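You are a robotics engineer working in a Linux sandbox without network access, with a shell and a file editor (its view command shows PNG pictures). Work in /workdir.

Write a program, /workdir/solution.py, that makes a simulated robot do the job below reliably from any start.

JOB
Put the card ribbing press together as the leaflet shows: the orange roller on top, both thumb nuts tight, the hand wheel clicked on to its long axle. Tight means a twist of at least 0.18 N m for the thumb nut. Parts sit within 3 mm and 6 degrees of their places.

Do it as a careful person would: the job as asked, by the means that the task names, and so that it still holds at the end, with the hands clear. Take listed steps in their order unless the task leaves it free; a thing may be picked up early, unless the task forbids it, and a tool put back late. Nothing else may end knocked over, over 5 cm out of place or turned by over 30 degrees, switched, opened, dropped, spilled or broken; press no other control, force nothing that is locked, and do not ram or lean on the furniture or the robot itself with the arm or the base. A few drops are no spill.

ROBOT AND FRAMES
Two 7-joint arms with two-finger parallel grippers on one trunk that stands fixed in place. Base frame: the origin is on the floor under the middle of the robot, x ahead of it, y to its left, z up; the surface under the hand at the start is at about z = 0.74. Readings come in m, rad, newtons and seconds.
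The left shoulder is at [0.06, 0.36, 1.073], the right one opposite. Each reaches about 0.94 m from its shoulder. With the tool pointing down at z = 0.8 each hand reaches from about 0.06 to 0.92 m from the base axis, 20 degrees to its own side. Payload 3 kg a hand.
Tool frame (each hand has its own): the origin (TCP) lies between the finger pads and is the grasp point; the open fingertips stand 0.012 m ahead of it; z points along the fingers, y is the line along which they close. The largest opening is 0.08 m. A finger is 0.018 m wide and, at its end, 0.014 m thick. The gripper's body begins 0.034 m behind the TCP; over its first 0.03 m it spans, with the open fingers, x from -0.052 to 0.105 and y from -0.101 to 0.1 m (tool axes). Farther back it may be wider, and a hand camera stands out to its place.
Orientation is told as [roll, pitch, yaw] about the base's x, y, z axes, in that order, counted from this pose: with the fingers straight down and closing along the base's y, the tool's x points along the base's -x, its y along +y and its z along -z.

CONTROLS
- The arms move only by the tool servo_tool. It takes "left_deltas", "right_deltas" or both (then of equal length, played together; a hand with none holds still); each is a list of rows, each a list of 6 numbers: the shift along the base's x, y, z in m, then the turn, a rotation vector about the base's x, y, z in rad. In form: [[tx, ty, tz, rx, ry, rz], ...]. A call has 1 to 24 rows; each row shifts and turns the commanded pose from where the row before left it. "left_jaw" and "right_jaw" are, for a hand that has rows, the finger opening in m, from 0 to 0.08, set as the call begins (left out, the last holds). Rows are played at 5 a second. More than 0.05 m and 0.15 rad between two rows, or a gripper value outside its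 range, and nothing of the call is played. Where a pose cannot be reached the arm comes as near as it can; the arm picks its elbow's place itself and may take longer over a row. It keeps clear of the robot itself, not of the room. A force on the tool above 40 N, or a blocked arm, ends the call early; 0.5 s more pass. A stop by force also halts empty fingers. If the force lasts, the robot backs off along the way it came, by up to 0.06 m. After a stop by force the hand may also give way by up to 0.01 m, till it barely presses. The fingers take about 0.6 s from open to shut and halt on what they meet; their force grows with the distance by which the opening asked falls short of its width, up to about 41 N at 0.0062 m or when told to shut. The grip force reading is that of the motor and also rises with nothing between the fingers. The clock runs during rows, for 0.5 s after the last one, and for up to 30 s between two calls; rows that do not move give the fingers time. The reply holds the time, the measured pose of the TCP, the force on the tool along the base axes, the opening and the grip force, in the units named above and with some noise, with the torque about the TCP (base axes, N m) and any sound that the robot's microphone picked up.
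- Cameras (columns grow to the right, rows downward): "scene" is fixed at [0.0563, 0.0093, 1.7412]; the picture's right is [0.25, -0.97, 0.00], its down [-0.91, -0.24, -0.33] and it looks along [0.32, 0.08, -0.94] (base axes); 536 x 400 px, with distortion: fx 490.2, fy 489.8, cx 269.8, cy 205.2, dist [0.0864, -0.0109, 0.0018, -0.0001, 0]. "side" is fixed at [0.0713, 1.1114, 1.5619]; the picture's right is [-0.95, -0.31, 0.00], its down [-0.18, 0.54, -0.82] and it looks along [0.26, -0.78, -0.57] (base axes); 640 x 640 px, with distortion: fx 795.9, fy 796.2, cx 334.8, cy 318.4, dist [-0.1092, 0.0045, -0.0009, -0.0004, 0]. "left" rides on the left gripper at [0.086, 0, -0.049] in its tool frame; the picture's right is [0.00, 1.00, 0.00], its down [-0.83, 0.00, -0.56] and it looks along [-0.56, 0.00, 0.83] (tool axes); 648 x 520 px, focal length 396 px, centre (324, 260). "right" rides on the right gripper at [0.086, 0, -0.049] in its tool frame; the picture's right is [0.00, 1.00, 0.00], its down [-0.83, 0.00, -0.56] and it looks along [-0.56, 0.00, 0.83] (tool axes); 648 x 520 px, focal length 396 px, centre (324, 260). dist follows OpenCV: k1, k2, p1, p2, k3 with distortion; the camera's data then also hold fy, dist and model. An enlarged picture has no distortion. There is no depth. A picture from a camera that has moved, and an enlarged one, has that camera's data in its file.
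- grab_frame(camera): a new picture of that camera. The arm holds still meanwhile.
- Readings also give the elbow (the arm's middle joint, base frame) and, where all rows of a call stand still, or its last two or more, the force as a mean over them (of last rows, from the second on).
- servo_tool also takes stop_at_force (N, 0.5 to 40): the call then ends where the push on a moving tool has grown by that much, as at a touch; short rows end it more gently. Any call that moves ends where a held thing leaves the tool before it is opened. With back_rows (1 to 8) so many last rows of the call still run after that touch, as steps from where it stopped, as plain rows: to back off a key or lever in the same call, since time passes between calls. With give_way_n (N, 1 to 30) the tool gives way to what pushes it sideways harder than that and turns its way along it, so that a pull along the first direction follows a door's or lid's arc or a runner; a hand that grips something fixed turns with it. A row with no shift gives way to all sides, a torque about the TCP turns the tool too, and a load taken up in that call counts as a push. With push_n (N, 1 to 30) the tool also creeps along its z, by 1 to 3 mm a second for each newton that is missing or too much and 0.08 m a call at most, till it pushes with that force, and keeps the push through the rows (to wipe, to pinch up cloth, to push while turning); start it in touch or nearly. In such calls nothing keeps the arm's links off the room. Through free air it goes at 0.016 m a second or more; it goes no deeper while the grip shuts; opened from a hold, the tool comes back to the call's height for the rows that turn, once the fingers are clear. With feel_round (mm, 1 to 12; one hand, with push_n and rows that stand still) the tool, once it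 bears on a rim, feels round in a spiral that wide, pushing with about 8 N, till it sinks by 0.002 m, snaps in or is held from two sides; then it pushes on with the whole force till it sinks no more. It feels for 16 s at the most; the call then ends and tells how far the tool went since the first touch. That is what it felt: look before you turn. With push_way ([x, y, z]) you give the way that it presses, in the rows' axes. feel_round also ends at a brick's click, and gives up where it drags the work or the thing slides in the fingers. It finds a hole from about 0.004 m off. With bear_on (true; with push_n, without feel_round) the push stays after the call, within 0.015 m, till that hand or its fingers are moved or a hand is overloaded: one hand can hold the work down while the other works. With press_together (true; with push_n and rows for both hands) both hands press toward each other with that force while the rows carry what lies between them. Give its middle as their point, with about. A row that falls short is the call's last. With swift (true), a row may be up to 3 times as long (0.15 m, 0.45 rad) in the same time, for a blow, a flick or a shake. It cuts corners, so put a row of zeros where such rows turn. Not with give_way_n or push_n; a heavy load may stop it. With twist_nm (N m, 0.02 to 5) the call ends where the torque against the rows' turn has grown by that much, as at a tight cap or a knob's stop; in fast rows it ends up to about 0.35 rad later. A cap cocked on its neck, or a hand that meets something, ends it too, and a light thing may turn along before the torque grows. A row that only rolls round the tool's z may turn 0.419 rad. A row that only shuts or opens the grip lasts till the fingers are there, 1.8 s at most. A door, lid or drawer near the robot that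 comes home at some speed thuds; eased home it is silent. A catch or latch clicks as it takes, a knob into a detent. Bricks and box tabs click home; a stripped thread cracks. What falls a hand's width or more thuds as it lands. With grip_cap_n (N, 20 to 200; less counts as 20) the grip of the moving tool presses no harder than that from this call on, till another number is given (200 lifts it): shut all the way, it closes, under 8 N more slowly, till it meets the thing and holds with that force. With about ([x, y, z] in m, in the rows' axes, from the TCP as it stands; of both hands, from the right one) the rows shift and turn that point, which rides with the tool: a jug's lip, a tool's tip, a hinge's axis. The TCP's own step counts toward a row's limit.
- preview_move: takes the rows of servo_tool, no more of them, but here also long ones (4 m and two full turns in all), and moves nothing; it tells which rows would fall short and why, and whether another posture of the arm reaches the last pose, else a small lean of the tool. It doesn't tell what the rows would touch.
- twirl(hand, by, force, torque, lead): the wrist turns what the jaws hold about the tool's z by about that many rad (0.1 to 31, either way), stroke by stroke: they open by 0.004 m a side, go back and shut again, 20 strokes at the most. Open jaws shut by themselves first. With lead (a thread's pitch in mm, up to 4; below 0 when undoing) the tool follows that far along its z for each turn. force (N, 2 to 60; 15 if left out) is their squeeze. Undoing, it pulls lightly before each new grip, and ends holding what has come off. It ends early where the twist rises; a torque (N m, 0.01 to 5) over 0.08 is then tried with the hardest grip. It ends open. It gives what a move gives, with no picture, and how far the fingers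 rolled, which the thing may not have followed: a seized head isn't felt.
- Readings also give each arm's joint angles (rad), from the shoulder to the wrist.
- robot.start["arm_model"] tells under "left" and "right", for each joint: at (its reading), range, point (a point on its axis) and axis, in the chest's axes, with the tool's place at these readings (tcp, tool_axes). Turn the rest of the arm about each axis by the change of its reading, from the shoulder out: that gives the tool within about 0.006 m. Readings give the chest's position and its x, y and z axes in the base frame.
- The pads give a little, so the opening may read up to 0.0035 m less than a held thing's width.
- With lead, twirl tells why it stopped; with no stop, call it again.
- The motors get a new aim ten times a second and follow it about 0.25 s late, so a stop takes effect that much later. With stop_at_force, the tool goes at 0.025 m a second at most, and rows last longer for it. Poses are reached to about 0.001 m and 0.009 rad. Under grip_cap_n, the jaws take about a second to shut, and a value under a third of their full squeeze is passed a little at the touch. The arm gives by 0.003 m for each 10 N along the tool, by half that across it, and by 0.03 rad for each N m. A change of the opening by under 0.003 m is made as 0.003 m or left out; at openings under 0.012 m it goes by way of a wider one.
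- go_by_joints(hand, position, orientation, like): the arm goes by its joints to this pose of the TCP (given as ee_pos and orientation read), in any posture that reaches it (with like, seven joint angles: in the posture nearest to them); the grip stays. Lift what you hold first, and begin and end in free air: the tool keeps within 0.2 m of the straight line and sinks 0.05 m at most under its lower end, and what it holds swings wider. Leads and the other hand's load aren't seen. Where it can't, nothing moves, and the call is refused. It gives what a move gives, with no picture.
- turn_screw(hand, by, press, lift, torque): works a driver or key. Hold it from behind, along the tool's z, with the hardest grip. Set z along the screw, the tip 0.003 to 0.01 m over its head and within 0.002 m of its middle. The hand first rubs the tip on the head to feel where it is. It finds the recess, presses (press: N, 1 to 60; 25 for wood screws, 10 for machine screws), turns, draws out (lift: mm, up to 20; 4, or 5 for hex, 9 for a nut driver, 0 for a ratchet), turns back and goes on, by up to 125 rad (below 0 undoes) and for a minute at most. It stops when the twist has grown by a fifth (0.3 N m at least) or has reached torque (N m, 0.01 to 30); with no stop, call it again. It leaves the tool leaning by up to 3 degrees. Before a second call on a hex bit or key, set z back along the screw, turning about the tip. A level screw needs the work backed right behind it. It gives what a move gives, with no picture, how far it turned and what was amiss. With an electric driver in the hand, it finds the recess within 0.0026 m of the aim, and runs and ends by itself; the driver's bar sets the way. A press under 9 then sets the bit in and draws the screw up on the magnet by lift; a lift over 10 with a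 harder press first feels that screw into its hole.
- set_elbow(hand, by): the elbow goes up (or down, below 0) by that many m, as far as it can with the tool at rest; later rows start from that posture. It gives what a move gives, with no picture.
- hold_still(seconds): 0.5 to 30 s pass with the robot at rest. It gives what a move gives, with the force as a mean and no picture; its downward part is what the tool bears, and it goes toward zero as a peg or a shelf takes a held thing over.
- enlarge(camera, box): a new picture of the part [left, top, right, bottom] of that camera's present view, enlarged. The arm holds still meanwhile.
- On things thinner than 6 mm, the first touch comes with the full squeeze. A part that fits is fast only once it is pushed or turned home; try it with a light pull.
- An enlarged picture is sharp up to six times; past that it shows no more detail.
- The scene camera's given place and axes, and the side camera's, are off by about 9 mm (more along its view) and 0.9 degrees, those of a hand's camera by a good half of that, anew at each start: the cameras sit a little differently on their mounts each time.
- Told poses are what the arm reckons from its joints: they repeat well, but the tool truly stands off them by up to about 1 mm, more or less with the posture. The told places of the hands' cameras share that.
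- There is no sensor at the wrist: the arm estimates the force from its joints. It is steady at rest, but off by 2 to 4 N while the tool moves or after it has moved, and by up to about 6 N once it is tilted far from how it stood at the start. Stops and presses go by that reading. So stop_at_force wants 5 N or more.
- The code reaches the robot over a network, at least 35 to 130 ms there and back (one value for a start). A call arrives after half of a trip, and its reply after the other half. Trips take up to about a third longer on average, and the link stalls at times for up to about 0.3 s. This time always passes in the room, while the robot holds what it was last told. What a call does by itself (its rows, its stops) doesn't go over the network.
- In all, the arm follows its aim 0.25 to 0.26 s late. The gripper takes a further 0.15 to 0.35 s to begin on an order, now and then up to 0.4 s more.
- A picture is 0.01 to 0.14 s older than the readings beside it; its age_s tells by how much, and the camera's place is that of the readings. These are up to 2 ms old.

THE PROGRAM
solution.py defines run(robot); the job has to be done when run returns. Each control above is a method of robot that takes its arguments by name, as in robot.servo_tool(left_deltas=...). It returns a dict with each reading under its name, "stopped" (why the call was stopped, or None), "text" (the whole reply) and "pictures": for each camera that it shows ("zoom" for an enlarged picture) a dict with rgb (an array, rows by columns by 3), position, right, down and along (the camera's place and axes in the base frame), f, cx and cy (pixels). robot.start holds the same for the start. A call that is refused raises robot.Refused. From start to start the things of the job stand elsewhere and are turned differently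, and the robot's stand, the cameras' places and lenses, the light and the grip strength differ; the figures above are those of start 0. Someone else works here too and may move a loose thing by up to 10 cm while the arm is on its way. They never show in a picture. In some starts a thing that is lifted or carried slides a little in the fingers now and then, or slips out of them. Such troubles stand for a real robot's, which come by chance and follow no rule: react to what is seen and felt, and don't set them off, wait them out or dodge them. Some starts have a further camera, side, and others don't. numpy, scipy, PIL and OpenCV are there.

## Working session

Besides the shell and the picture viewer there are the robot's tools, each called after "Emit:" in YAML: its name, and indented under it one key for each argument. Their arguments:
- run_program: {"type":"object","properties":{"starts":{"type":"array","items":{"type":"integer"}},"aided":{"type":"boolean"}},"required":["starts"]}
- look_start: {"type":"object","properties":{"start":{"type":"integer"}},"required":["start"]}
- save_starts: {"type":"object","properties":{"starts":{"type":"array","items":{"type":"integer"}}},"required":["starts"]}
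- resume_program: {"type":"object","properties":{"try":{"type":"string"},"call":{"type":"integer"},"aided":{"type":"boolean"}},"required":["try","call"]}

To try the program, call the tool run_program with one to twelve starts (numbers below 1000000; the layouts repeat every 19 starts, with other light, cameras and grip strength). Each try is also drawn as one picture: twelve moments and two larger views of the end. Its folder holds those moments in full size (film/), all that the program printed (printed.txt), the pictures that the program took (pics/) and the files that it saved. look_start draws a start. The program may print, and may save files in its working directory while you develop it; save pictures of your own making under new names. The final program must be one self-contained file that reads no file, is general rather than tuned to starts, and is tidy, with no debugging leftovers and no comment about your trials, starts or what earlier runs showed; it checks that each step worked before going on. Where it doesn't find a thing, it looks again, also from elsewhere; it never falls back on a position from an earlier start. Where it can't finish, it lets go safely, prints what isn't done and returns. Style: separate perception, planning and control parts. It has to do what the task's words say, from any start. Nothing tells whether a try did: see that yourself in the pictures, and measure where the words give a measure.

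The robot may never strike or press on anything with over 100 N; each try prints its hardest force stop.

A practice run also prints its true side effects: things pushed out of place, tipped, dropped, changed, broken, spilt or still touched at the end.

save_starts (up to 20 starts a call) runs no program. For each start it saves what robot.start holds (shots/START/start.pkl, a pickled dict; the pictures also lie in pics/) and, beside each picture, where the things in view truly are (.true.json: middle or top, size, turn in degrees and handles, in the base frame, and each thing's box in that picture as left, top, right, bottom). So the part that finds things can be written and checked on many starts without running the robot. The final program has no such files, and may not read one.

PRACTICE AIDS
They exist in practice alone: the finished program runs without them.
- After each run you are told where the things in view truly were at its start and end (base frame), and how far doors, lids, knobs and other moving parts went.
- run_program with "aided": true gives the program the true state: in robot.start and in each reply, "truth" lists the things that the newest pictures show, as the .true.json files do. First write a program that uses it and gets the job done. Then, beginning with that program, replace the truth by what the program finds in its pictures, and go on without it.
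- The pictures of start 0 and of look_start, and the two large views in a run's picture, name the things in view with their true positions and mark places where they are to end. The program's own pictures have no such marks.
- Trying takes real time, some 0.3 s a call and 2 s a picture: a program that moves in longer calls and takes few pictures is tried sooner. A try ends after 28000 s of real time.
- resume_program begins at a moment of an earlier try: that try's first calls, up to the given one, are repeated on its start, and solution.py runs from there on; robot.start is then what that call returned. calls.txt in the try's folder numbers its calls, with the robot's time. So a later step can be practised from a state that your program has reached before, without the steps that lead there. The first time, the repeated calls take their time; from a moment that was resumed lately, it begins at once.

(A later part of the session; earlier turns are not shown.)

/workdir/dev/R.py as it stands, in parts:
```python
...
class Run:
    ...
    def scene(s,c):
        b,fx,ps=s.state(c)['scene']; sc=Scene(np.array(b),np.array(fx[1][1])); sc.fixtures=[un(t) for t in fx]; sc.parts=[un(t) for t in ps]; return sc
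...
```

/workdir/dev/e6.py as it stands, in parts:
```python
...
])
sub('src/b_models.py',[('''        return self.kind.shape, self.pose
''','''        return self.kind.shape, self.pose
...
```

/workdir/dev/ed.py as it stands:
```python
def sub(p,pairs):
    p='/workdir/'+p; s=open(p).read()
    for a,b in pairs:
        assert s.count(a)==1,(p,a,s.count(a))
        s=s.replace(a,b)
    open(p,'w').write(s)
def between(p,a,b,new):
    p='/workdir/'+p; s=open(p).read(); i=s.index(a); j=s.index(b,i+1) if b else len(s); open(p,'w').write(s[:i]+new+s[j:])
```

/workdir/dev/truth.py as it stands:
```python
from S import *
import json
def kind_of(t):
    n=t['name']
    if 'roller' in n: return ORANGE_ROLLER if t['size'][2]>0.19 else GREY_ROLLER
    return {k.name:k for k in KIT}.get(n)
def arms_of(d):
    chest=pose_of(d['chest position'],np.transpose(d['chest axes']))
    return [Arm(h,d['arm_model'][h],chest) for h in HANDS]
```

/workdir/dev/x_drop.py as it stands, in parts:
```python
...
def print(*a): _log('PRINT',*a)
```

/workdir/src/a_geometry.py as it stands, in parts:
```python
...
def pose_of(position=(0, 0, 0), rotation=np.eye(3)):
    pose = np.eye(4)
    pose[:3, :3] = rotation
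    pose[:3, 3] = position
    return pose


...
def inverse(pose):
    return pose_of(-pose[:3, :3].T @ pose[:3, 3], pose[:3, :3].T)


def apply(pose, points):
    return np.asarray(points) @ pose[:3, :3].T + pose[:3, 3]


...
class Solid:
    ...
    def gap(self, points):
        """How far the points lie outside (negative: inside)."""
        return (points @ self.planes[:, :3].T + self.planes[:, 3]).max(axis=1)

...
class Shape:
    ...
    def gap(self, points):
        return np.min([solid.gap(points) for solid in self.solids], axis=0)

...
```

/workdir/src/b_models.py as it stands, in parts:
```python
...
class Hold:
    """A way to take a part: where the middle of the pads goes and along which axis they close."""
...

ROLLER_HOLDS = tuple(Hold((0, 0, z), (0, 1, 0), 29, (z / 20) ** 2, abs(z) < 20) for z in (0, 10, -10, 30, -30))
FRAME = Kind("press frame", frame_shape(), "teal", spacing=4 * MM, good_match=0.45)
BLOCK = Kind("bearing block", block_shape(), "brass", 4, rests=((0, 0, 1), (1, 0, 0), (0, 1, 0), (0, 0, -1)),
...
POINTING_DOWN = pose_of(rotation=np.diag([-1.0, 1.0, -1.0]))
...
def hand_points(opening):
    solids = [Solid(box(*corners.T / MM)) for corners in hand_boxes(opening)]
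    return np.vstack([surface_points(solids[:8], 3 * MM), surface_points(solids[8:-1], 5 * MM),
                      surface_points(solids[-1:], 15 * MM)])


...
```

```bash
cd /workdir; sed -n 331,520p src/f_job.py; cat dev/build.py dev/x_drop.py dev/x_steps.py dev/s.sh dev/g.sh
```

```text
        nut, seat = next(self.scene.arrivals(seats, 1), (None, None))
        if nut:
            hand, _ = self.reach(lambda: plan_transfer(self.arms, self.scene, [nut], [seat]))
        else:
            hand, nut, seat = self.start_nut(seats)
        self.tighten(hand, nut, self.scene.frame.pose @ seat.pose)
        self.confirm(hand, nut, seat)

    def start_nut(self, seats):
        """Sets a nut on a stud, and starts it on the thread with a turn about its own axis."""
        hand, transfer = self.bring(seats)
        self.lower_in(hand, transfer, short=8 * MM)
        room = np.clip(hand.arm.high[6] - hand.read("joint angles")[6], 0.1, 2)
        hand.move(*hand.pose @ hand.load.pose @ nudges(0, 0, 0, 0, 0, np.linspace(0, -room, 12)) @ inverse(hand.load.pose),
                  pace=1.0)
        return hand, self.let_go(hand), transfer.seat

    def tighten(self, hand, nut, place):
        gap = nut.pose[2, 3] - place[2, 3]
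        for _ in range(9):
            hand.move(NUT.nearest(raised(place, gap), hand.pose @ inverse(NUT_GRIP)) @ NUT_GRIP)
            rolled = hand.twirl(31, TIGHT)
            found = find_on_stud(place, hand.view())
            if found.match < FAIR_MATCH:
                raise Setback("the thumb nut has come off its stud")
            nut.pose, gap = found.pose, found.pose[2, 3] - place[2, 3]
            if np.isfinite(rolled) and gap < 2 * MM:
                hand.twirl(1, FIRM)
                if hand.twirl(1, TIGHT) < 0.15:
                    return
            elif np.isfinite(rolled):  # cross-threaded
                self.link("twirl", hand=hand.name, by=-3, lead=-NUT_PITCH, force=40)
                hand.set_jaw(hand.grip.opening)
        raise Setback("the thumb nut does not get tight")

    def brace(self, helper, seat, hand, tool):
        """Holds the press by its top plate, clear of the other hand's pose."""
        scene = self.scene
        plan = plan_brace(helper.arm, scene, seat, hand.arm, tool)
        if not np.isfinite(plan.cost):
            raise Setback("there is no way to hold the press")
        hold = inverse(scene.frame.pose) @ plan.source @ plan.grip.tool
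        self.travel(helper, raised(scene.frame.pose @ hold, 0.06), jaw=plan.grip.opening)
        self.sight_frame([helper.view()])
        if helper.feel(raised(scene.frame.pose @ hold, 0.03), scene.frame.pose @ hold) > 3 * MM:
            raise Setback("the hand met something on its way to the top plate")
        helper.set_jaw(0)
        if not helper.has(plan.grip):
            raise Setback("the fingers missed the top plate")

    def click_on(self, hand, tool_at, depth):
        """Slides the wheel over the axle and pushes harder step by step. Tells whether it clicked."""
        def clicked():
            return "snap" in self.link.heard or "click" in self.link.heard

        self.link.heard = ""
        if hand.feel(tool_at(depth + 4 * MM), tool_at(-4 * MM)) > depth - 2 * MM:
            return False
        step, steps = np.r_[(tool_at(0) - tool_at(3 * MM))[:3, 3], 0, 0, 0], 0
        while not clicked() and steps < 9 and np.linalg.norm(hand.read("wrist_force")) < WHEEL_PUSH:
            if hand.play([step.tolist(), STILL]):
                return clicked()
            steps += 1
        hand.play([(-step).tolist()] * steps)
        return clicked()

    def push_on(self, seats):
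        """One hand holds the press while the other pushes the wheel on till it clicks."""
        scene = self.scene
        seat = next(seat for seat, roller in zip(seats, ORANGE_ROLLER_SEATS) if scene.occupant(roller))
        hand, transfer = self.bring([seat], bracing_costs(self.arms, scene, seat))
        helper, tool_at = self.other(hand), self.approach(hand, transfer)
        self.line_up(hand, tool_at, seat.depth + 0.02)
        self.brace(helper, seat, hand, tool_at(0))
        for _ in range(3):
            self.line_up(hand, tool_at, seat.depth + 8 * MM)
            if self.click_on(hand, tool_at, seat.depth):
                break
            hand.move(tool_at(seat.depth + 0.02), pace=0.2)
        else:
            raise Setback("the hand wheel does not click on")
        self.wheel_clicked = True
        for _ in range(2):
            hand.move(tool_at(0), pace=0.1)  # draws the roller back to the middle of its play
        wheel = self.let_go(hand)
        self.withdraw(helper)
        self.park(helper)
        self.confirm(hand, wheel, seat)

    # ---------- The whole job

    def make_room(self, seats):
        """Moves away the loose parts that filling the seats would shut in."""
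        for part in parts_shut_in(self.arms, self.scene, seats):
            def planner():
                return plan_setting_aside(self.arms, self.scene.with_filled(seats), part)

            if np.isfinite(planner().cost):
                hand, transfer = self.take(planner)
                self.put_down(hand, transfer.target)

    def withdraw(self, hand):
        """Opens a hand that carries nothing, and lifts it clear."""
        if hand.pose[2, 3] < TABLE_HEIGHT + 0.14:
            if hand.read("grasp_force") > 5:
                hand.set_jaw(hand.opening + 2 * FINGER_ROOM)
            hand.rise(0.06)

    def free_hands(self):
        """Gets both hands empty and clear of the work."""
        for hand in sorted(self.hands.values(), key=lambda hand: hand.load is not None):
            if hand.load and self.wheel_clicked:
                self.let_go(hand)
            if hand.load:
                self.park(self.other(hand))
                hand.set_jaw(0)
            if hand.load and hand.opening > MM:
                self.put_down(hand)
            else:
                hand.load = None
                self.withdraw(hand)
            if self.scene and hand.wound_up:
                self.park(hand)

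    def persist(self, action, recovery):
        """Does the action, and after each setback frees the hands, recovers and tries again."""
        for attempt in range(ATTEMPTS):
            try:
                if attempt:
                    self.free_hands()
                    recovery()
                return action()
            except Setback as setback:
                print(f"Setback: {setback}")
                if attempt == ATTEMPTS - 1:
                    raise

    def next_step(self):
        """The free seats of the leaflet's first step that is not done, and the way to fill one."""
        for seats, count, action in ((LOWER_BLOCK_SEATS, 2, self.build_in), (GREY_ROLLER_SEATS, 1, self.build_in),
                                     (PLATFORM_SEATS, 2, self.build_in), (UPPER_BLOCK_SEATS, 2, self.build_in),
                                     (ORANGE_ROLLER_SEATS, 1, self.build_in_orange_roller),
                                     (PLATE_SEATS, 1, self.build_in), (NUT_SEATS, 2, self.screw_on),
                                     (WHEEL_SEATS, 1, self.push_on)):
            free = [seat for seat in seats if not self.scene.occupant(seat)]
            if len(seats) - len(free) < count:
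                return free, action
        return [], None

    def fit_next_part(self):
        seats, action = self.next_step()
        if seats:
            self.make_room(seats)
            action(seats)

    def look_again(self):
        """Surveys the table after a setback. A part may have come to sit in its seat all the same."""
        self.survey()
        for part, seat in self.scene.arrivals(self.next_step()[0], 0):
            if part.kind not in (NUT, WHEEL) or self.wheel_clicked:
                self.scene.note_seated(part, seat)

    def assemble(self):
        if self.scene is None:
            self.persist(self.first_look, self.free_hands)
            self.persist(self.survey, self.free_hands)
            self.scene.note_cradles()
        for _ in range(2 * sum(kind.count for kind in KIT)):
            self.persist(self.fit_next_part, self.look_again)

    def stand_clear(self):
        self.free_hands()
        for hand in self.hands.values() if self.scene else ():
            self.park(hand)

    def left_to_do(self):
        built_in = [part.kind for part in self.scene.built_in] if self.scene else []
        return [kind.name for kind in KIT if kind is not FRAME and built_in.count(kind) < kind.count]


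def run(robot):
    fitter = Fitter(robot)
    with contextlib.suppress(Setback):
        fitter.assemble()
    with contextlib.suppress(Setback):
        fitter.persist(fitter.stand_clear, fitter.free_hands)
    left = fitter.left_to_do()
    print(f"Not finished. Still to be fitted: {', '.join(left)}" if left else "The press is assembled.")
"""build.py [final] | [resume RUN CALL] [extra.py]"""
import glob,sys,pickle
a=sys.argv[1:]
s=''.join(open(f).read() for f in sorted(glob.glob('/workdir/src/[a-y]_*.py')))
if a[:1]!=['final']:
    s+=open('/workdir/dev/tail.py').read()
    st=None
    if a[:1]==['resume']:
        st=[x for x in pickle.load(open(f'/workdir/runs/{a[1]}/log.pkl','rb'))['states'] if x['call']==int(a[2])][-1]; a=a[3:]
    s+=f'_RESUME={st!r}\n'
    for f in a: s+=open(f).read() if f.endswith('.py') else f+'\n'
compile(s,'solution.py','exec'); open('/workdir/solution.py','w').write(s)
_mv=Hand.move; _rng=[None]; _nd=[0,None]
def _mv2(self,*path,pace=0.5,jaw=None):
    if _rng[0] is None: _rng[0]=np.random.default_rng(int(abs(self.pose[0,3])*1e4)+_SEED)
    key=self.load and len(_F[0].scene.built_in)
    if self.load and _nd[1]!=key: _nd[:]=0,key
    w=_sys._getframe(1).f_code.co_name
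    if self.load and _nd[0]<1 and _rng[0].random()<(0.6 if pace==0.4 and len(path)>6 else 0.3 if w=='line_up' else 0):
        _nd[0]+=1
        rows=rows_along([self.pose,*path],pace); k=int(_rng[0].integers(1,len(rows)))
        self.play(rows[:k]); p=self.pose@self.load.pose
        _log('DROP',self.load.kind.name,k,len(rows),np.round((inverse(_F[0].scene.frame.pose)@p)[:3,3]*1000))
        self.play((rows[k:k+3]+[STILL]*3)[:3],jaw=self.opening+0.012); raise Setback('x')
    return _mv(self,*path,pace=pace,jaw=jaw)
Hand.move=_mv2
def print(*a): _log('PRINT',*a)
def _EXPERIMENT(robot):
    f=Fitter(robot); f.free_hands(); f.look_again()
    for _ in range(_N): f.persist(f.fit_next_part,f.look_again)
#!/bin/bash
# s.sh GLOB : short digest of runs
for d in /workdir/runs/$1; do echo "== $(basename $d)"; grep -E "PRINT|heard|Error|DROP|STOPOVER|plan_transfer NONE|DRAG" $d/dev.txt | grep -v "assembled\|Setback: x$\|thud\|'snap'" | cut -c1-${2:-130} | head -${3:-14}; done
g(){ awk -F'[][ ]' -v a=$2 -v b=$3 '$2>=a && $2<=b' /workdir/runs/$1/dev.txt | grep -E "$4" | sed 's/ [0-9]*s\]/]/; s/PRINT //; s/Setback: //; s/plan_transfer/plan/' | cut -c1-120; }
```

```bash
cd /workdir/dev; python - <<'E'
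from ed import *
sub('src/b_models.py',[("""ROLLER_HOLDS = tuple(Hold((0, 0, z), (0, 1, 0), 29, (z / 20) ** 2, abs(z) < 20) for z in (0, 10, -10, 30, -30))
""","""ROLLER_HOLDS = tuple(Hold((0, 0, z), (0, 1, 0), 29, min((z / 20) ** 2, 2 + abs(z) / 100), abs(z) < 20)
                     for z in (0, 10, -10, 30, -30, 48, -48))
""")])
E
cd ..; cat dev/tail.py; python dev/build.py resume 021_start100 149 dev/x_steps.py '_N=2'
```

```text
# ---- dev tail
import pickle as _pk, sys as _sys, time as _tm, traceback as _tb, base64 as _b64
np.set_printoptions(suppress=True,linewidth=200,precision=2)
_L=dict(calls=[],views=[],states=[]); _txt=open('dev.txt','w'); _F=[None]
_SEATS=LOWER_BLOCK_SEATS+GREY_ROLLER_SEATS+PLATFORM_SEATS+UPPER_BLOCK_SEATS+ORANGE_ROLLER_SEATS+PLATE_SEATS+NUT_SEATS+WHEEL_SEATS
_KINDS=list(KIT)+[BOARD,LEAFLET_SPACE,ROLLER_CRADLE,WHEEL_CRADLE]
def _log(*a):
    t=_F[0].link.reading.get('time',0) if _F[0] else 0
    _txt.write(f'[{len(_L["calls"])} {t:.0f}s] '+' '.join(str(x) for x in a)+'\n'); _txt.flush()
_print=print
def print(*a): _log('PRINT',*a); _print(*[str(x)[:160] for x in a])
def _th(t): return (_KINDS.index(t.kind),t.pose.tolist(),_SEATS.index(t.seat) if t.seat else None)
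def _un(t): return Thing(_KINDS[t[0]],np.array(t[1]),None if t[2] is None else _SEATS[t[2]])
def _state(f):
    s=f.scene
    return dict(call=len(_L['calls']),model=_L['model'],hands=[(h.mount.tolist(),h.load and _th(h.load),h.load and grips_of(h.load.kind).index(h.grip)) for h in f.hands.values()],
        scene=s and (s.board.tolist(),[_th(t) for t in s.fixtures],[_th(t) for t in s.parts]))
def _restore(f,st):
    for h,(m,l,g) in zip(f.hands.values(),st['hands']):
        h.mount=np.array(m); h.load=l and _un(l); h.grip=l and grips_of(h.load.kind)[g]
    b,fx,ps=st['scene']; f.scene=Scene(np.array(b),np.array(fx[1][1])); f.scene.fixtures=[_un(t) for t in fx]; f.scene.parts=[_un(t) for t in ps]
_call=Link.__call__
def _call2(self,control,**a):
    _L['states'].append(_state(_F[0]))
    r=_call(self,control,**a)
    _L['calls'].append((control,a,{k:v for k,v in r.items() if k!='pictures'},[{k:v for k,v in p.items() if k!='rgb'} for p in (r.get('pictures') or {}).values()]))
    _x={k:v for k,v in r.items() if v!='' and not k.startswith(('left','right','chest','text','truth','pictures','time','stopped','stops so'))}
    if _x: _log('  extra',_x)
    if r.get('stopped'): _log('  stopped:',r['stopped'][:200])
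    return r
Link.__call__=_call2
_view=Hand.view
def _view2(self,box=None):
    v=_view(self,box); v.call=len(_L['calls']); v.truth=_L['calls'][-1][2].get('truth')
    _L['views'].append(dict(call=v.call,hand=self.name,tool=self.pose,pose=v.pose,opening=self.opening)); return v
Hand.view=_view2
def _wrap(owner,name,show):
    f=getattr(owner,name) if not isinstance(owner,dict) else owner[name]
    def g(*a,**k):
        t=_tm.process_time(); r=f(*a,**k)
        try: m=show(r,_sys._getframe(1).f_code.co_name,*a,**k)
        except Exception as e: m='logging Error '+repr(e)
        if m: _log(name,m,f'({_tm.process_time()-t:.0f}s)' if _tm.process_time()-t>3 else '')
        return r
    owner.__setitem__(name,g) if isinstance(owner,dict) else setattr(owner,name,g)
def _err(kind,pose,view):
    T=[t for t in getattr(view,'truth',None) or [] if t['name'].split()[-1]==kind.name.split()[-1]]
    if not T: return ''
    mid=apply(pose,(kind.shape.low+kind.shape.high)/2); t=min(T,key=lambda t:np.linalg.norm(mid-t['centre']))
    return f"err {np.round((mid-t['centre'])*1000,1)} t{tilt(pose)/DEG:.0f}/{t['tilt']}"
def _draw(view,shape,pose,others):
    if not hasattr(view,'call'): return
    if not hasattr(view,'drawn'): view.drawn=view.rgb[:,:,::-1].copy(); view.n=0
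    col=[(0,0,255),(255,0,255),(0,255,0),(255,0,0)][view.n%4]; view.n+=1
    for p in view.project(apply(pose,shape.points[visible_edges(shape,pose,view,others)])): cv2.circle(view.drawn,(int(p[0]*16),int(p[1]*16)),14,col,-1,cv2.LINE_AA,4)
    cv2.imwrite(f'o{view.call:03d}.jpg',view.drawn[::-1,::-1])
def _fit_line(kind,r,pose,view,others=()):
    _draw(view,kind.shape,r.pose,others)
    return f"{kind.name.split()[-1]} m={r.match:.2f} n={r.edges} d={distance(pose,r.pose)*1000:.1f}/{kind.turned(r.pose,pose)/DEG:.1f} {_err(kind,r.pose,view)}"
_G=globals()
_wrap(_G,'fit',lambda r,w,shape,pose,views,*a,**k:w=='reach_for' and _fit_line([x for x in KIT if x.shape is shape][0],r,pose,views[-1]))
_wrap(_G,'fit_mount',lambda r,*a:f'{r.match:.2f}'); _wrap(_G,'find_board',lambda r,*a:f'{r.match:.2f} {r.pose[:3,3]}')
_wrap(_G,'identify',lambda r,w,kinds,close,*a,**k:w=='find_parts' and (_draw(close,r[0].shape,r[1].pose,()),f"{r[0].name} m={r[1].match:.2f} at {np.round(r[1].pose[:3,3]*1000)} tilt {tilt(r[1].pose)/DEG:.0f} {_err(r[0],r[1].pose,close)}")[1])
_wrap(_G,'find_again',lambda r,w,p,v,s:_fit_line(p.kind,r,p.pose,v))
_wrap(_G,'find_in_hand',lambda r,w,p,v,t:_fit_line(p.kind,r,t@p.pose,v))
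_wrap(_G,'find_frame',lambda r,w,s,v,reach:_fit_line(FRAME,r,s.frame.pose,v[-1],s.around(s.frame)))
_wrap(_G,'find_in_seat',lambda r,w,p,seat,v,s:_fit_line(p.kind,r,s.frame.pose@seat.pose,v,s.around(p)))
_wrap(_G,'find_on_stud',lambda r,w,p,v:_fit_line(NUT,r,p,v)+f' gap {(r.pose-p)[2,3]*1000:.1f}')
_showtr=lambda t,*a,**k:'NONE' if not np.isfinite(t.cost) else f"{t.part.kind.name} {t.cost:.1f} {t.arm.name} hold {np.round(t.grip.hold.point).astype(int)} gc {t.grip.cost:.1f} tilt {180-tilt(t.source@t.grip.tool)/DEG:.0f} "+('' if t.target is None else f"{180-tilt(t.target@t.grip.tool)/DEG:.0f} slide {t.slide*1000:.0f} {'' if t.seat else 'STOPOVER'}")
_wrap(_G,'plan_transfer',_showtr); _wrap(_G,'plan_dragging',lambda t,*a:_showtr(t)+('' if t.target is None else f' DRAG {(t.target-t.source)[:2,3]*1000}')); _wrap(_G,'plan_handover',_showtr); _wrap(_G,'plan_brace',lambda t,w,*a,**k:w=='brace' and _showtr(t))
_wrap(Hand,'feel',lambda r,w,h,*p,**k:f"{w} short {r*1000:.1f} F {h.read('wrist_force')}")
_wrap(Hand,'set_jaw',lambda r,w,h,o:f"{h.name} {h.opening*1000:.1f} {h.read('grasp_force')}N" if o==0 else None)
_init=Fitter.__init__
def _init2(self,robot):
    if _RESUME: robot.start['arm_model']=_RESUME['model']
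    _L['model']=robot.start['arm_model']; _init(self,robot); _F[0]=self
    if _RESUME: _restore(self,_RESUME)
Fitter.__init__=_init2
_run=run
def run(robot):
    if _RESUME and 'left_ee_pos' not in robot.start: robot.start.update(robot.hold_still(seconds=0.5))
    try: (_EXPERIMENT or _run)(robot)
    except Exception: _log(_tb.format_exc()); _print(_tb.format_exc()[-600:])
    finally: _log('END'); _pk.dump(_L,open('log.pkl','wb'))
_EXPERIMENT=None
```

Emit:
resume_program:
  try: "021_start100"
  call: 149
  aided: true

```text
start 100: the program ran to its end; ended at 392 s after 69 calls; force stops 0; side effects: none; picture: runs/024_start100/film.png
truly, at the start (base frame, m): press frame middle [0.556, 0.056, 0.802], turned -2.0 degrees; bearing block middle [0.394, 0.25, 0.763], turned 170.0 degrees; bearing block middle [0.571, 0.543, 0.76], turned -13.0 degrees; bearing block middle [0.442, 0.234, 0.763], turned 136.0 degrees; bearing block middle [0.275, 0.159, 0.753], turned 161.0 degrees; ribbed roller middle [0.42, 0.37, 0.765], turned 1.0 degrees; ribbed roller middle [0.42, -0.179, 0.765], turned 6.0 degrees; feed platform middle [0.345, 0.367, 0.777], turned -115.0 degrees; feed platform middle [0.519, -0.153, 0.777], turned -167.0 degrees; top plate middle [0.389, 0.052, 0.756], turned 86.0 degrees; thumb nut middle [0.502, 0.472, 0.755], turned -90.0 degrees; thumb nut middle [0.312, -0.103, 0.755], turned 179.0 degrees; hand wheel middle [0.505, -0.23, 0.776], turned -92.0 degrees; ribbing press leaflet middle [0.792, 0.155, 0.873], turned -92.0 degrees; black project board middle [0.475, 0.1, 0.751], turned -90.0 degrees
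truly, at the end (base frame, m): press frame middle [0.556, 0.056, 0.802], turned -2.0 degrees; bearing block middle [0.482, 0.06, 0.787], turned 178.0 degrees; bearing block middle [0.631, 0.053, 0.787], turned -3.0 degrees; bearing block middle [0.441, 0.025, 0.763], turned -73.0 degrees; bearing block middle [0.275, 0.159, 0.753], turned 161.0 degrees; ribbed roller middle [0.556, 0.056, 0.792], turned 88.0 degrees; ribbed roller middle [0.42, -0.179, 0.765], turned 9.0 degrees; feed platform middle [0.345, 0.367, 0.777], turned -115.0 degrees; feed platform middle [0.554, 0.009, 0.791], turned 177.0 degrees; top plate middle [0.389, 0.052, 0.756], turned 86.0 degrees; thumb nut middle [0.502, 0.472, 0.755], turned -90.0 degrees; thumb nut middle [0.312, -0.103, 0.755], turned 179.0 degrees; hand wheel middle [0.505, -0.23, 0.776], turned -108.0 degrees; black project board middle [0.475, 0.1, 0.751], turned -90.0 degrees; ribbing press leaflet middle [0.792, 0.155, 0.873], turned -92.0 degrees
```

```bash
cd /workdir; dev/s.sh 024_start100; python dev/build.py resume 021_start101 414 dev/x_steps.py '_N=2'
```

```text
== 024_start100
[22 259s] plan_transfer grey roller 7.3 left hold [  0   0 -48] gc 3.4 tilt 24 15 slide 0 STOPOVER (16s)
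```

Emit:
resume_program:
  try: "021_start101"
  call: 414
  aided: true

```text
start 101: the program ran to its end; ended at 903 s after 86 calls; force stops 0; side effects: none; picture: runs/025_start101/film.png
truly, at the start (base frame, m): press frame middle [0.642, 0.052, 0.802], turned -110.0 degrees; bearing block middle [0.455, 0.229, 0.763], turned 115.0 degrees; bearing block middle [0.459, 0.424, 0.763], turned 31.0 degrees; bearing block middle [0.448, 0.115, 0.763], turned -70.0 degrees; bearing block middle [0.642, 0.564, 0.753], turned 42.0 degrees; ribbed roller middle [0.513, 0.375, 0.765], turned 1.0 degrees; ribbed roller middle [0.506, -0.174, 0.765], turned 7.0 degrees; feed platform middle [0.703, 0.443, 0.777], turned -56.0 degrees; feed platform middle [0.426, -0.226, 0.777], turned -86.0 degrees; top plate middle [0.425, -0.037, 0.756], turned 105.0 degrees; thumb nut middle [0.592, 0.398, 0.755], turned -53.0 degrees; thumb nut middle [0.663, -0.229, 0.755], turned -97.0 degrees; hand wheel middle [0.59, -0.226, 0.776], turned -92.0 degrees; black project board middle [0.564, 0.104, 0.751], turned -91.0 degrees; folded teal t-shirt middle [0.746, -0.482, 0.771], turned -89.0 degrees; folded teal t-shirt middle [0.749, -0.478, 0.75], turned -91.0 degrees
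truly, at the end (base frame, m): press frame middle [0.642, 0.052, 0.802], turned -110.0 degrees; bearing block middle [0.615, -0.019, 0.787], turned 69.0 degrees; bearing block middle [0.668, 0.122, 0.817], turned 69.0 degrees; bearing block middle [0.668, 0.121, 0.787], turned -111.0 degrees; bearing block middle [0.615, -0.019, 0.817], turned 70.0 degrees; ribbed roller middle [0.641, 0.051, 0.792], turned -21.0 degrees; ribbed roller middle [0.645, 0.06, 0.822], turned -20.0 degrees; feed platform middle [0.685, 0.036, 0.791], turned -111.0 degrees; feed platform middle [0.598, 0.068, 0.791], turned -111.0 degrees; top plate middle [0.415, -0.04, 0.756], turned 99.0 degrees; thumb nut middle [0.592, 0.398, 0.755], turned -53.0 degrees; thumb nut middle [0.663, -0.229, 0.755], turned -97.0 degrees; hand wheel middle [0.591, -0.226, 0.776], turned -123.0 degrees; black project board middle [0.564, 0.104, 0.751], turned -91.0 degrees; ribbing press leaflet middle [0.895, 0.067, 0.873], turned -93.0 degrees
```

```bash
cd /workdir; dev/s.sh '025_*'; python dev/build.py resume 021_start102 374 dev/x_steps.py '_N=2'
```

```text
== 025_start101
[18 714s] plan_transfer orange roller 2.2 left hold [0 0 0] gc 0.0 tilt 13 0 slide 0 STOPOVER (5s)
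[33 775s] plan_transfer feed platform 4.6 right hold [ 0  0 17] gc 1.4 tilt 3 45 slide 0 STOPOVER (5s)
[68 848s] plan_transfer hand wheel 3.8 right hold [0 0 0] gc 0.0 tilt 1 0 slide 0 STOPOVER 
```

Emit:
resume_program:
  try: "021_start102"
  call: 374
  aided: true

```text
start 102: the program ran to its end; ended at 829 s after 70 calls; force stops 0; side effects: none; picture: runs/026_start102/film.png
truly, at the start (base frame, m): press frame middle [0.73, -0.084, 0.802], turned -97.0 degrees; bearing block middle [0.608, 0.145, 0.763], turned 135.0 degrees; bearing block middle [0.518, 0.327, 0.763], turned 19.0 degrees; bearing block middle [0.713, 0.13, 0.763], turned 157.0 degrees; bearing block middle [0.532, 0.132, 0.763], turned -179.0 degrees; ribbed roller middle [0.574, 0.282, 0.765], turned 3.0 degrees; ribbed roller middle [0.575, -0.267, 0.765], turned 9.0 degrees; feed platform middle [0.766, 0.378, 0.777], turned -121.0 degrees; feed platform middle [0.756, -0.265, 0.777], turned 113.0 degrees; top plate middle [0.49, -0.226, 0.756], turned -69.0 degrees; thumb nut middle [0.642, 0.301, 0.755], turned 116.0 degrees; thumb nut middle [0.657, -0.384, 0.755], turned -21.0 degrees; hand wheel middle [0.66, -0.318, 0.776], turned -91.0 degrees; black project board middle [0.629, 0.012, 0.751], turned -90.0 degrees
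truly, at the end (base frame, m): press frame middle [0.73, -0.084, 0.802], turned -97.0 degrees; bearing block middle [0.721, -0.158, 0.787], turned 84.0 degrees; bearing block middle [0.739, -0.009, 0.817], turned 83.0 degrees; bearing block middle [0.738, -0.009, 0.787], turned 83.0 degrees; bearing block middle [0.721, -0.159, 0.817], turned 84.0 degrees; ribbed roller middle [0.73, -0.084, 0.792], turned 173.0 degrees; ribbed roller middle [0.729, -0.093, 0.822], turned 174.0 degrees; feed platform middle [0.683, -0.078, 0.791], turned -97.0 degrees; feed platform middle [0.776, -0.09, 0.791], turned -97.0 degrees; top plate middle [0.49, -0.226, 0.756], turned -69.0 degrees; thumb nut middle [0.642, 0.301, 0.755], turned 116.0 degrees; thumb nut middle [0.657, -0.384, 0.755], turned -21.0 degrees; hand wheel middle [0.66, -0.318, 0.776], turned -120.0 degrees; black project board middle [0.629, 0.012, 0.751], turned -90.0 degrees; ribbing press leaflet middle [0.967, -0.027, 0.873], turned -79.0 degrees
```

```bash
cd /workdir; dev/s.sh '026_*'; python dev/build.py resume 021_start106 392 dev/x_steps.py '_N=2'
```

```text
== 026_start102
[19 704s] plan_transfer orange roller 2.2 right hold [0 0 0] gc 0.0 tilt 0 0 slide 0 STOPOVER (8s)
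[52 781s] plan_transfer hand wheel 3.7 right hold [0 0 0] gc 0.0 tilt 1 0 slide 0 STOPOVER (4s)
```

Emit:
resume_program:
  try: "021_start106"
  call: 392
  aided: true

```text
start 106: the program ran to its end; ended at 861 s after 170 calls; force stops 0; side effects: press table is still touched; picture: runs/027_start106/film.png
truly, at the start (base frame, m): press frame middle [0.496, 0.057, 0.802], turned -170.0 degrees; bearing block middle [0.518, 0.426, 0.763], turned 73.0 degrees; bearing block middle [0.308, 0.345, 0.763], turned -29.0 degrees; bearing block middle [0.35, 0.246, 0.763], turned 127.0 degrees; bearing block middle [0.51, 0.293, 0.763], turned -36.0 degrees; ribbed roller middle [0.37, 0.37, 0.765], turned 0.0 degrees; ribbed roller middle [0.37, -0.179, 0.765], turned 7.0 degrees; feed platform middle [0.476, 0.497, 0.777], turned -168.0 degrees; feed platform middle [0.566, -0.216, 0.777], turned -54.0 degrees; top plate middle [0.288, 0.065, 0.756], turned 95.0 degrees; thumb nut middle [0.262, 0.253, 0.755], turned 47.0 degrees; thumb nut middle [0.584, 0.181, 0.755], turned -95.0 degrees; hand wheel middle [0.455, -0.23, 0.776], turned -92.0 degrees; ribbing press leaflet middle [0.75, 0.164, 0.873], turned -91.0 degrees; black project board middle [0.425, 0.1, 0.751], turned -90.0 degrees; folded teal t-shirt middle [0.596, -0.482, 0.771], turned -89.0 degrees
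truly, at the end (base frame, m): press frame middle [0.496, 0.057, 0.802], turned -170.0 degrees; bearing block middle [0.569, 0.071, 0.787], turned 10.0 degrees; bearing block middle [0.57, 0.071, 0.817], turned 11.0 degrees; bearing block middle [0.422, 0.044, 0.787], turned -171.0 degrees; bearing block middle [0.422, 0.044, 0.817], turned -170.0 degrees; ribbed roller middle [0.495, 0.057, 0.792], turned 100.0 degrees; ribbed roller middle [0.552, -0.201, 0.762], turned -82.0 degrees; feed platform middle [0.512, -0.026, 0.78], turned 9.0 degrees; feed platform middle [0.488, 0.104, 0.791], turned 11.0 degrees; top plate middle [0.288, 0.065, 0.756], turned 95.0 degrees; thumb nut middle [0.262, 0.253, 0.755], turned 47.0 degrees; thumb nut middle [0.584, 0.181, 0.755], turned -95.0 degrees; hand wheel middle [0.455, -0.231, 0.776], turned -158.0 degrees; black project board middle [0.425, 0.1, 0.751], turned -90.0 degrees; ribbing press leaflet middle [0.75, 0.164, 0.873], turned -91.0 degrees; folded teal t-shirt middle [0.599, -0.478, 0.75], turned -91.0 degrees
Setback: the hand met something on its way to the feed platform
Setback: the hand met something on its way to the feed platform
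Setback: the hand met something on its way to the feed platform
Setback: the hand met something on its way to the feed platform
Setback: the hand met something on its way to the feed platform
Setback: the hand met something on its way to the feed platform
Setback: the hand met something on its way to the feed platform
e "solution.py", line 2140, in bring
    hand, transfer = self.take(planner)
                     ~~~~~~~~~^^^^^^^^^
  File "solution.py", line 2059, in take
    hand, transfer = self.reach(planner)
                     ~~~~~~~~~~^^^^^^^^^
  File "solution.py", line 2053, in reach
    if self.reach_for(self.hands[transfer.arm], transfer):
       ~~~~~~~~~~~~~~^^^^^^^^^^^^^^^^^^^^^^^^^^^^^^^^^^^^
  File "solution.py", line 2044, in reach_for
    raise Setback(f"the hand met something on its way to the {part.kind.name}")
<run_path>.Setback: the hand met something on its way to the feed platform
```

```bash
cd /workdir; dev/s.sh '027_*'
```

```text
== 027_start106
[24 620s] PRINT Setback: the hand met something on its way to the feed platform
[48 660s] PRINT Setback: the hand met something on its way to the feed platform
[66 693s] PRINT Setback: the hand met something on its way to the feed platform
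[92 732s] PRINT Setback: the hand met something on its way to the feed platform
[118 770s] PRINT Setback: the hand met something on its way to the feed platform
[144 816s] PRINT Setback: the hand met something on its way to the feed platform
[170 861s] PRINT Setback: the hand met something on its way to the feed platform
```

```bash
cd /workdir; . dev/g.sh; g '027_*' 0 70 'plan|fit |find_again|feel|identify feed'; cd dev; cat o.py
```

```text
[7] identify feed platform m=0.76 at [511. -28. 775.] tilt 104 err [-0.4  0.2 -4.8] t104/105 
[18] plan feed platform 3.4 right hold [54 -8 26] gc 0.3 tilt 44 60 slide 0  
[21] find_again platform m=0.90 n=370 d=4.0/0.6 err [ 0.3  0.3 -0.9] t105/105 
[23] fit platform m=0.87 n=641 d=0.1/0.4 err [ 0.4  0.3 -0.9] t104/105 
[24] feel reach_for short 21.9 F [ 2.5 -0.6  0.1] 
[33] identify feed platform m=0.74 at [511. -27. 776.] tilt 104 err [-0.2  0.9 -3.5] t104/105 (3s)
[42] plan feed platform 3.3 right hold [54 -8 26] gc 0.3 tilt 59 45 slide 0  
[45] find_again platform m=0.94 n=311 d=3.1/0.6 err [ 0.1  0.6 -0.4] t105/105 
[47] fit platform m=0.81 n=544 d=0.7/0.3 err [0.1 0.2 0.2] t105/105 
[48] feel reach_for short 17.2 F [ 2.8  0.6 -1.6] 
[56] identify feed platform m=0.77 at [511. -27. 776.] tilt 104 err [-1.5 -0.3 -3.5] t104/105 
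[60] plan feed platform 3.4 right hold [-54   8  26] gc 0.3 tilt 59 45 slide 0  
[63] find_again platform m=0.91 n=309 d=3.4/0.8 err [-0.3 -0.  -0.3] t105/105 
[65] fit platform m=0.91 n=540 d=0.2/0.3 err [-0.4 -0.2 -0.2] t105/105 
[66] feel reach_for short 16.9 F [ 1.9 -0.3 -1.7] 
"""o.py RUN call... (pN raw picture, wN/bN/tN/rN colour mask)"""
import sys; sys.path.insert(0,'/workdir/dev')
import cv2,numpy as np,glob,pickle,os
def name(a): return os.path.basename(glob.glob(f'/workdir/runs/{a}')[0])
r=name(sys.argv[1]); ims=[]
def raw(r,c):
    L=pickle.load(open(f'/workdir/runs/{r}/log.pkl','rb'))
    fs=sorted(glob.glob(f'/workdir/runs/{r}/pics/*.png'),key=lambda f:int(os.path.basename(f).split('_')[0]))
    cs=[i+1 for i,k in enumerate(L['calls']) if k[3]]; return cv2.imread(dict(zip(cs[::-1],fs[::-1]))[c])
for a in sys.argv[2:]:
    if '_start' in a: r=name(a); continue
    if a[0]=='p': ims.append(raw(r,int(a[1:]))[::-1,::-1].copy())
    elif a[0] in 'wbtr':
        from R import *
        v=Run(r).view(int(a[1:])); m=colour_masks(v)[dict(w='white',b='brass',t='teal',r='orange')[a[0]]]
        im=v.rgb[:,:,::-1].copy(); im[m]=im[m]//2+np.uint8([127,0,127]); ims.append(im[::-1,::-1].copy())
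    else: ims.append(cv2.imread(f'/workdir/runs/{r}/o{int(a):03d}.jpg'))
    ims[-1]=cv2.resize(ims[-1],(648,520)); cv2.putText(ims[-1],a,(5,20),0,0.7,(0,255,255),2)
n=2 if len(ims) in(2,4) else min(3,len(ims))
while len(ims)%n: ims.append(ims[0]*0)
m=np.vstack([np.hstack(ims[i:i+n]) for i in range(0,len(ims),n)])
if n==3: m=cv2.resize(m,None,fx=0.8,fy=0.8,interpolation=cv2.INTER_AREA)
cv2.imwrite('/workdir/view/m.png',m)
```

```bash
cd /workdir/dev; python o.py '027_*' 21 23 45 47; . ./g.sh; g '027_*' 20 50 'stopped|feel'
```

```text
[24]   stopped: stopped in row 4 (right hand): the force on the tool changed by as much as was asked; the commanded pose
[24] feel reach_for short 21.9 F [ 2.5 -0.6  0.1] 
[48]   stopped: stopped in row 5 (right hand): the force on the tool changed by as much as was asked; the commanded pose
[48] feel reach_for short 17.2 F [ 2.8  0.6 -1.6] 
```

View /workdir/view/m.png

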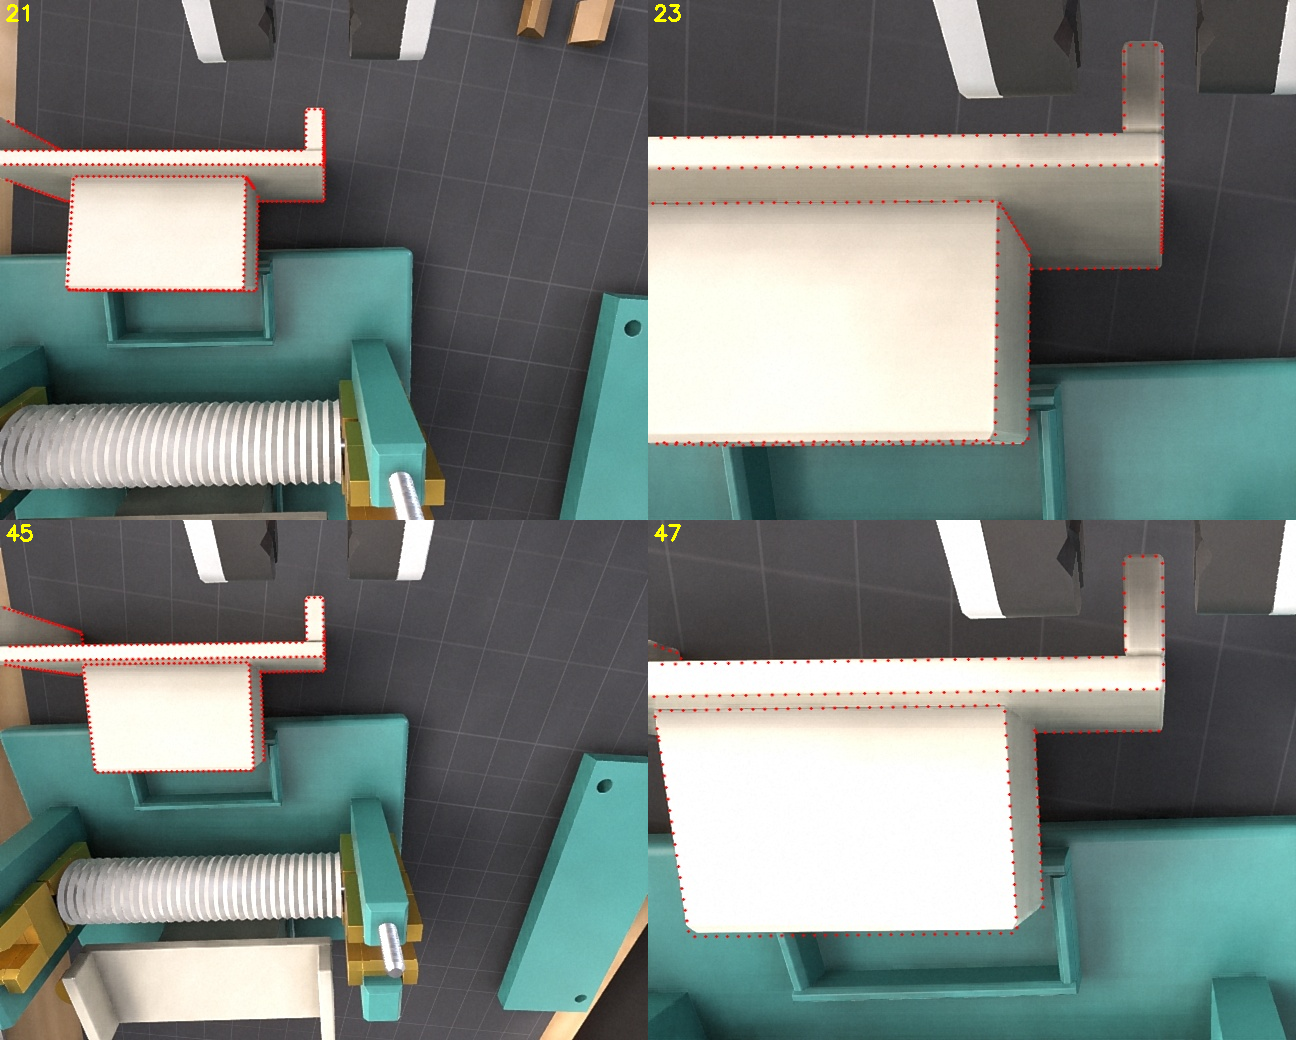

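```bash
cd /workdir/dev; cat R.py; cat t_case.py
```

```text
from truth import *
SEATS=LOWER_BLOCK_SEATS+GREY_ROLLER_SEATS+PLATFORM_SEATS+UPPER_BLOCK_SEATS+ORANGE_ROLLER_SEATS+PLATE_SEATS+NUT_SEATS+WHEEL_SEATS
KINDS=list(KIT)+[BOARD,LEAFLET_SPACE,ROLLER_CRADLE,WHEEL_CRADLE]
def un(t): return Thing(KINDS[t[0]],np.array(t[1]),None if t[2] is None else SEATS[t[2]])
class Run:
    def __init__(s,name):
        s.name=name; s.L=pickle.load(open(f'/workdir/runs/{name}/log.pkl','rb')); s.V={v['call']:v for v in s.L['views']}
        fs=[f for f in sorted(glob.glob(f'/workdir/runs/{name}/pics/*.png'),key=lambda f:int(os.path.basename(f).split('_')[0]))]
        cs=[i+1 for i,c in enumerate(s.L['calls']) if c[3]]; s.files=dict(zip(cs[::-1],fs[::-1]))
        s.arms=[Arm(h,s.L['model'][h],shift(z=1.073)) for h in HANDS]
    def pic(s,c): return dict(s.L['calls'][c-1][3][0],rgb=cv2.imread(s.files[c])[:,:,::-1].copy())
    def view(s,c):
        v=s.V[c]; return View(s.pic(c),v['pose'],[(FINGER,v['tool']@p) for p in finger_poses(v['opening'])])
    def state(s,c): return [x for x in s.L['states'] if x['call']==c][-1]
    def scene(s,c):
        b,fx,ps=s.state(c)['scene']; sc=Scene(np.array(b),np.array(fx[1][1])); sc.fixtures=[un(t) for t in fx]; sc.parts=[un(t) for t in ps]; return sc
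    def load(s,c):
        l=s.state(c)['hands'][HANDS.index(s.V[c]['hand'])][1]; return l and un(l)
    def truth(s,c): return s.L['calls'][c-1][2].get('truth')
"""t_case.py RUN closecall plancall kind : identify again offline, then plan"""
from R import *
def case(name,cs,pc,want):
    r=Run(name); sc=r.scene(pc); new=[]
    for c,nm in cs:
        kind=[k for k in KIT if nm in k.name][0]; close=r.view(c); w=max(k for k in r.V if k<c and r.V[k]['hand']==r.V[c]['hand'] and r.L['calls'][k-1][0]=='grab_frame'); wide=r.view(w)
        old=min(sc.loose(kind),key=lambda p:np.linalg.norm(close.project(p.position)-close.size/2)); sc.parts.remove(old)
        known=[p for p in sc.parts if p.seat or p.kind is FRAME or p in new]; bodies=[p.body for p in known]
        mask=colour_masks(wide)[kind.colour]&~wide.silhouette([p.body for p in known if p.kind.colour==kind.colour],2,among=bodies)
        patch=max((b[1] for b in blobs(wide,mask,sc)),key=lambda m:(m&wide.silhouette([old.body])).sum()); region=cv2.morphologyEx(np.uint8(patch),cv2.MORPH_CLOSE,np.ones((15,15),np.uint8))
        t0=time.time(); k,f=identify([kind],close,carry_over(mask,wide,close),carry_over(region,wide,close),sc,[b for b in bodies if close.silhouette([b]).any()])
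        mid=apply(f.pose,(kind.shape.low+kind.shape.high)/2); T=min([t for t in r.truth(c) if t['name'].split()[-1]==kind.name.split()[-1]],key=lambda t:np.linalg.norm(mid-t['centre']))
        print(name[-3:],nm,round(f.match,2),(mid-T['centre'])*1000,round(tilt(f.pose)/DEG),T['tilt'],round(time.time()-t0),'s'); new.append(Thing(kind,f.pose)); sc.parts.append(new[-1])
    kind=[k for k in KIT if want in k.name][0]; seats=[s for s in SEATS if s.kind is kind and not sc.occupant(s)][:2]
    t0=time.time(); t=plan_transfer(r.arms,sc,sc.loose(kind),seats); how='seat' if t.seat else 'aside'
    if not np.isfinite(t.cost): t=cheapest(plan_dragging(r.arms,sc,p) for p in sc.loose(kind)); how='drag'
    print('   ->',round(t.cost,1),how,t.part and (t.part.kind.name,np.round(t.grip.hold.point),(t.target-t.source)[:2,3]*1000),round(time.time()-t0),'s')
    return r,sc
if __name__=='__main__':
    case('021_start100',[(135,'grey')],149,'grey'); case('021_start101',[(401,'orange'),(402,'platf')],414,'platf'); case('021_start102',[(364,'orange'),(366,'platf')],374,'platf')
    case('021_start106',[(378,'platf')],392,'platf'); case('021_start107',[(168,'grey')],183,'grey')
```

```bash
cd /workdir/dev; cat > t_106.py <<'E'
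from R import *
r=Run('027_start106')
def tool(c,h):
    q=r.L['calls'][c-1][2]; return pose_of(q[h+'_ee_pos'],Rotation.from_euler('xyz',q[h+'_orientation']).as_matrix())@POINTING_DOWN,q[h+'_opening']
for c in (24,48,66):
    sc=r.scene(c); t,o=tool(c,'right'); t0,_=tool(c-2,'right')
    print(c,'opening',o,'moved',(t-t0)[:3,3]*1000, r.L['calls'][c-1][1], r.L['calls'][c-1][2]['stopped'],r.L['calls'][c-1][2]['right_ft_torque'])
    P=hand_points(round(o,4))
    for th in sc.parts+sc.fixtures:
        g=th.kind.shape.gap(apply(inverse(th.pose)@t,P))
        if g.min()<0.006: print('   ',th.kind.name,round(g.min()*1000,1),'tool pt',P[g.argmin()]*1000,'part pt',apply(inverse(th.pose)@t,P[g.argmin()])*1000)
E
python t_106.py | cut -c1-900
```

```text
24 opening 0.0159 moved [-0.9  1.4 -8.2] {'right_deltas': [[-0.00021233203023884872, 0.00023876326890805155, -0.002137797685069609, -0.0007206239490869957, -0.0007236787737967519, -0.00015777685916832024], [-0.00042466406047764194, 0.0004775265378160892, -0.004275595370139107, -0.0014412478981739862, -0.001447357547593483, -0.0003155537183366508], [-0.0002774310838630778, 0.0007544148661735861, -0.004239508386274071, -0.0005924172654581062, -0.0005949286042822819, -0.00012970667375053493], [-0.0001746740036758787, 0.0009476612218075331, -0.004214322499389134, 0.0, 0.0, 0.0], [-0.00017467400367593422, 0.0009476612218075331, -0.004214322499389134, 0.0, 0.0, 0.0], [-0.00017467400367593422, 0.0009476612218075192, -0.004214322499389134, 0.0, 0.0, 0.0], [-0.00017467400367593422, 0.0009476612218075331, -0.004214322499389134, 0.0, 0.0, 0.0], [-8.733700183793935e-05, 0.00047383061090376655, -0.00
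    feed platform 0.6 tool pt [ 6.   22.45 12.2 ] part pt [-31.77  24.86  15.62]
48 opening 0.0154 moved [ -0.8   4.6 -11.3] {'right_deltas': [[-0.0003235277351134047, 0.000705096177533962, -0.0023193042675261344, -0.0014797912079483704, 0.0010463877208113134, 0.0022859340697157335], [-0.0006470554702268094, 0.001410192355067938, -0.004638608535052158, -0.0029595824158967954, 0.0020927754416225825, 0.004571868139431351], [-0.00025520487152524973, 0.0013915811605889755, -0.004682098912823451, -6.341540327830206e-06, 4.484220405173301e-06, 9.796208419146973e-06], [-0.0002543634446051657, 0.0013915411964799396, -0.0046821923003919075, 0.0, 0.0, 0.0], [-0.0002543634446052212, 0.0013915411964799396, -0.0046821923003920185, 0.0, 0.0, 0.0], [-0.0002543634446051657, 0.0013915411964799396, -0.0046821923003919075, 0.0, 0.0, 0.0], [-0.00012718172230258284, 0.0006957705982399698, -0.0023410961501959537, 0.0, 0.0, 0.0]], 'stop_at_force': 8} stopped in row 5 (right hand): the forc
    feed platform 0.3 tool pt [ 6.  22.2 12.2] part pt [-31.52  22.89  15.32]
66 opening 0.0157 moved [  0.2   3.3 -13.2] {'right_deltas': [[-9.236633506293224e-05, 0.0005043467813168612, -0.0021170524147076097, -0.0003163123134395925, -0.0009514423783100669, -0.0003333843730344847], [-0.00018473267012580896, 0.0010086935626337223, -0.0042341048294152195, -0.0006326246268791409, -0.0019028847566201045, -0.0006667687460689461], [-0.0002123741771896115, 0.0011365801893412353, -0.004198483646081552, -0.00028474008637186166, -0.0008564756206671082, -0.00030010812459561003], [-0.00023499847977381805, 0.001241254139731196, -0.0041693280566887925, 0.0, 0.0, 0.0], [-0.00023499847977376254, 0.001241254139731196, -0.0041693280566886814, 0.0, 0.0, 0.0], [-0.00023499847977381805, 0.00124125413973121, -0.0041693280566887925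, 0.0, 0.0, 0.0], [-0.00023499847977381805, 0.001241254139731196, -0.0041693280566887925, 0.0, 0.0, 0.0], [-0.00011749923988690902, 0.000620627069865598, -0
    feed platform 1.6 tool pt [ 6.   22.35 12.2 ] part pt [-31.    22.58  16.57]
```

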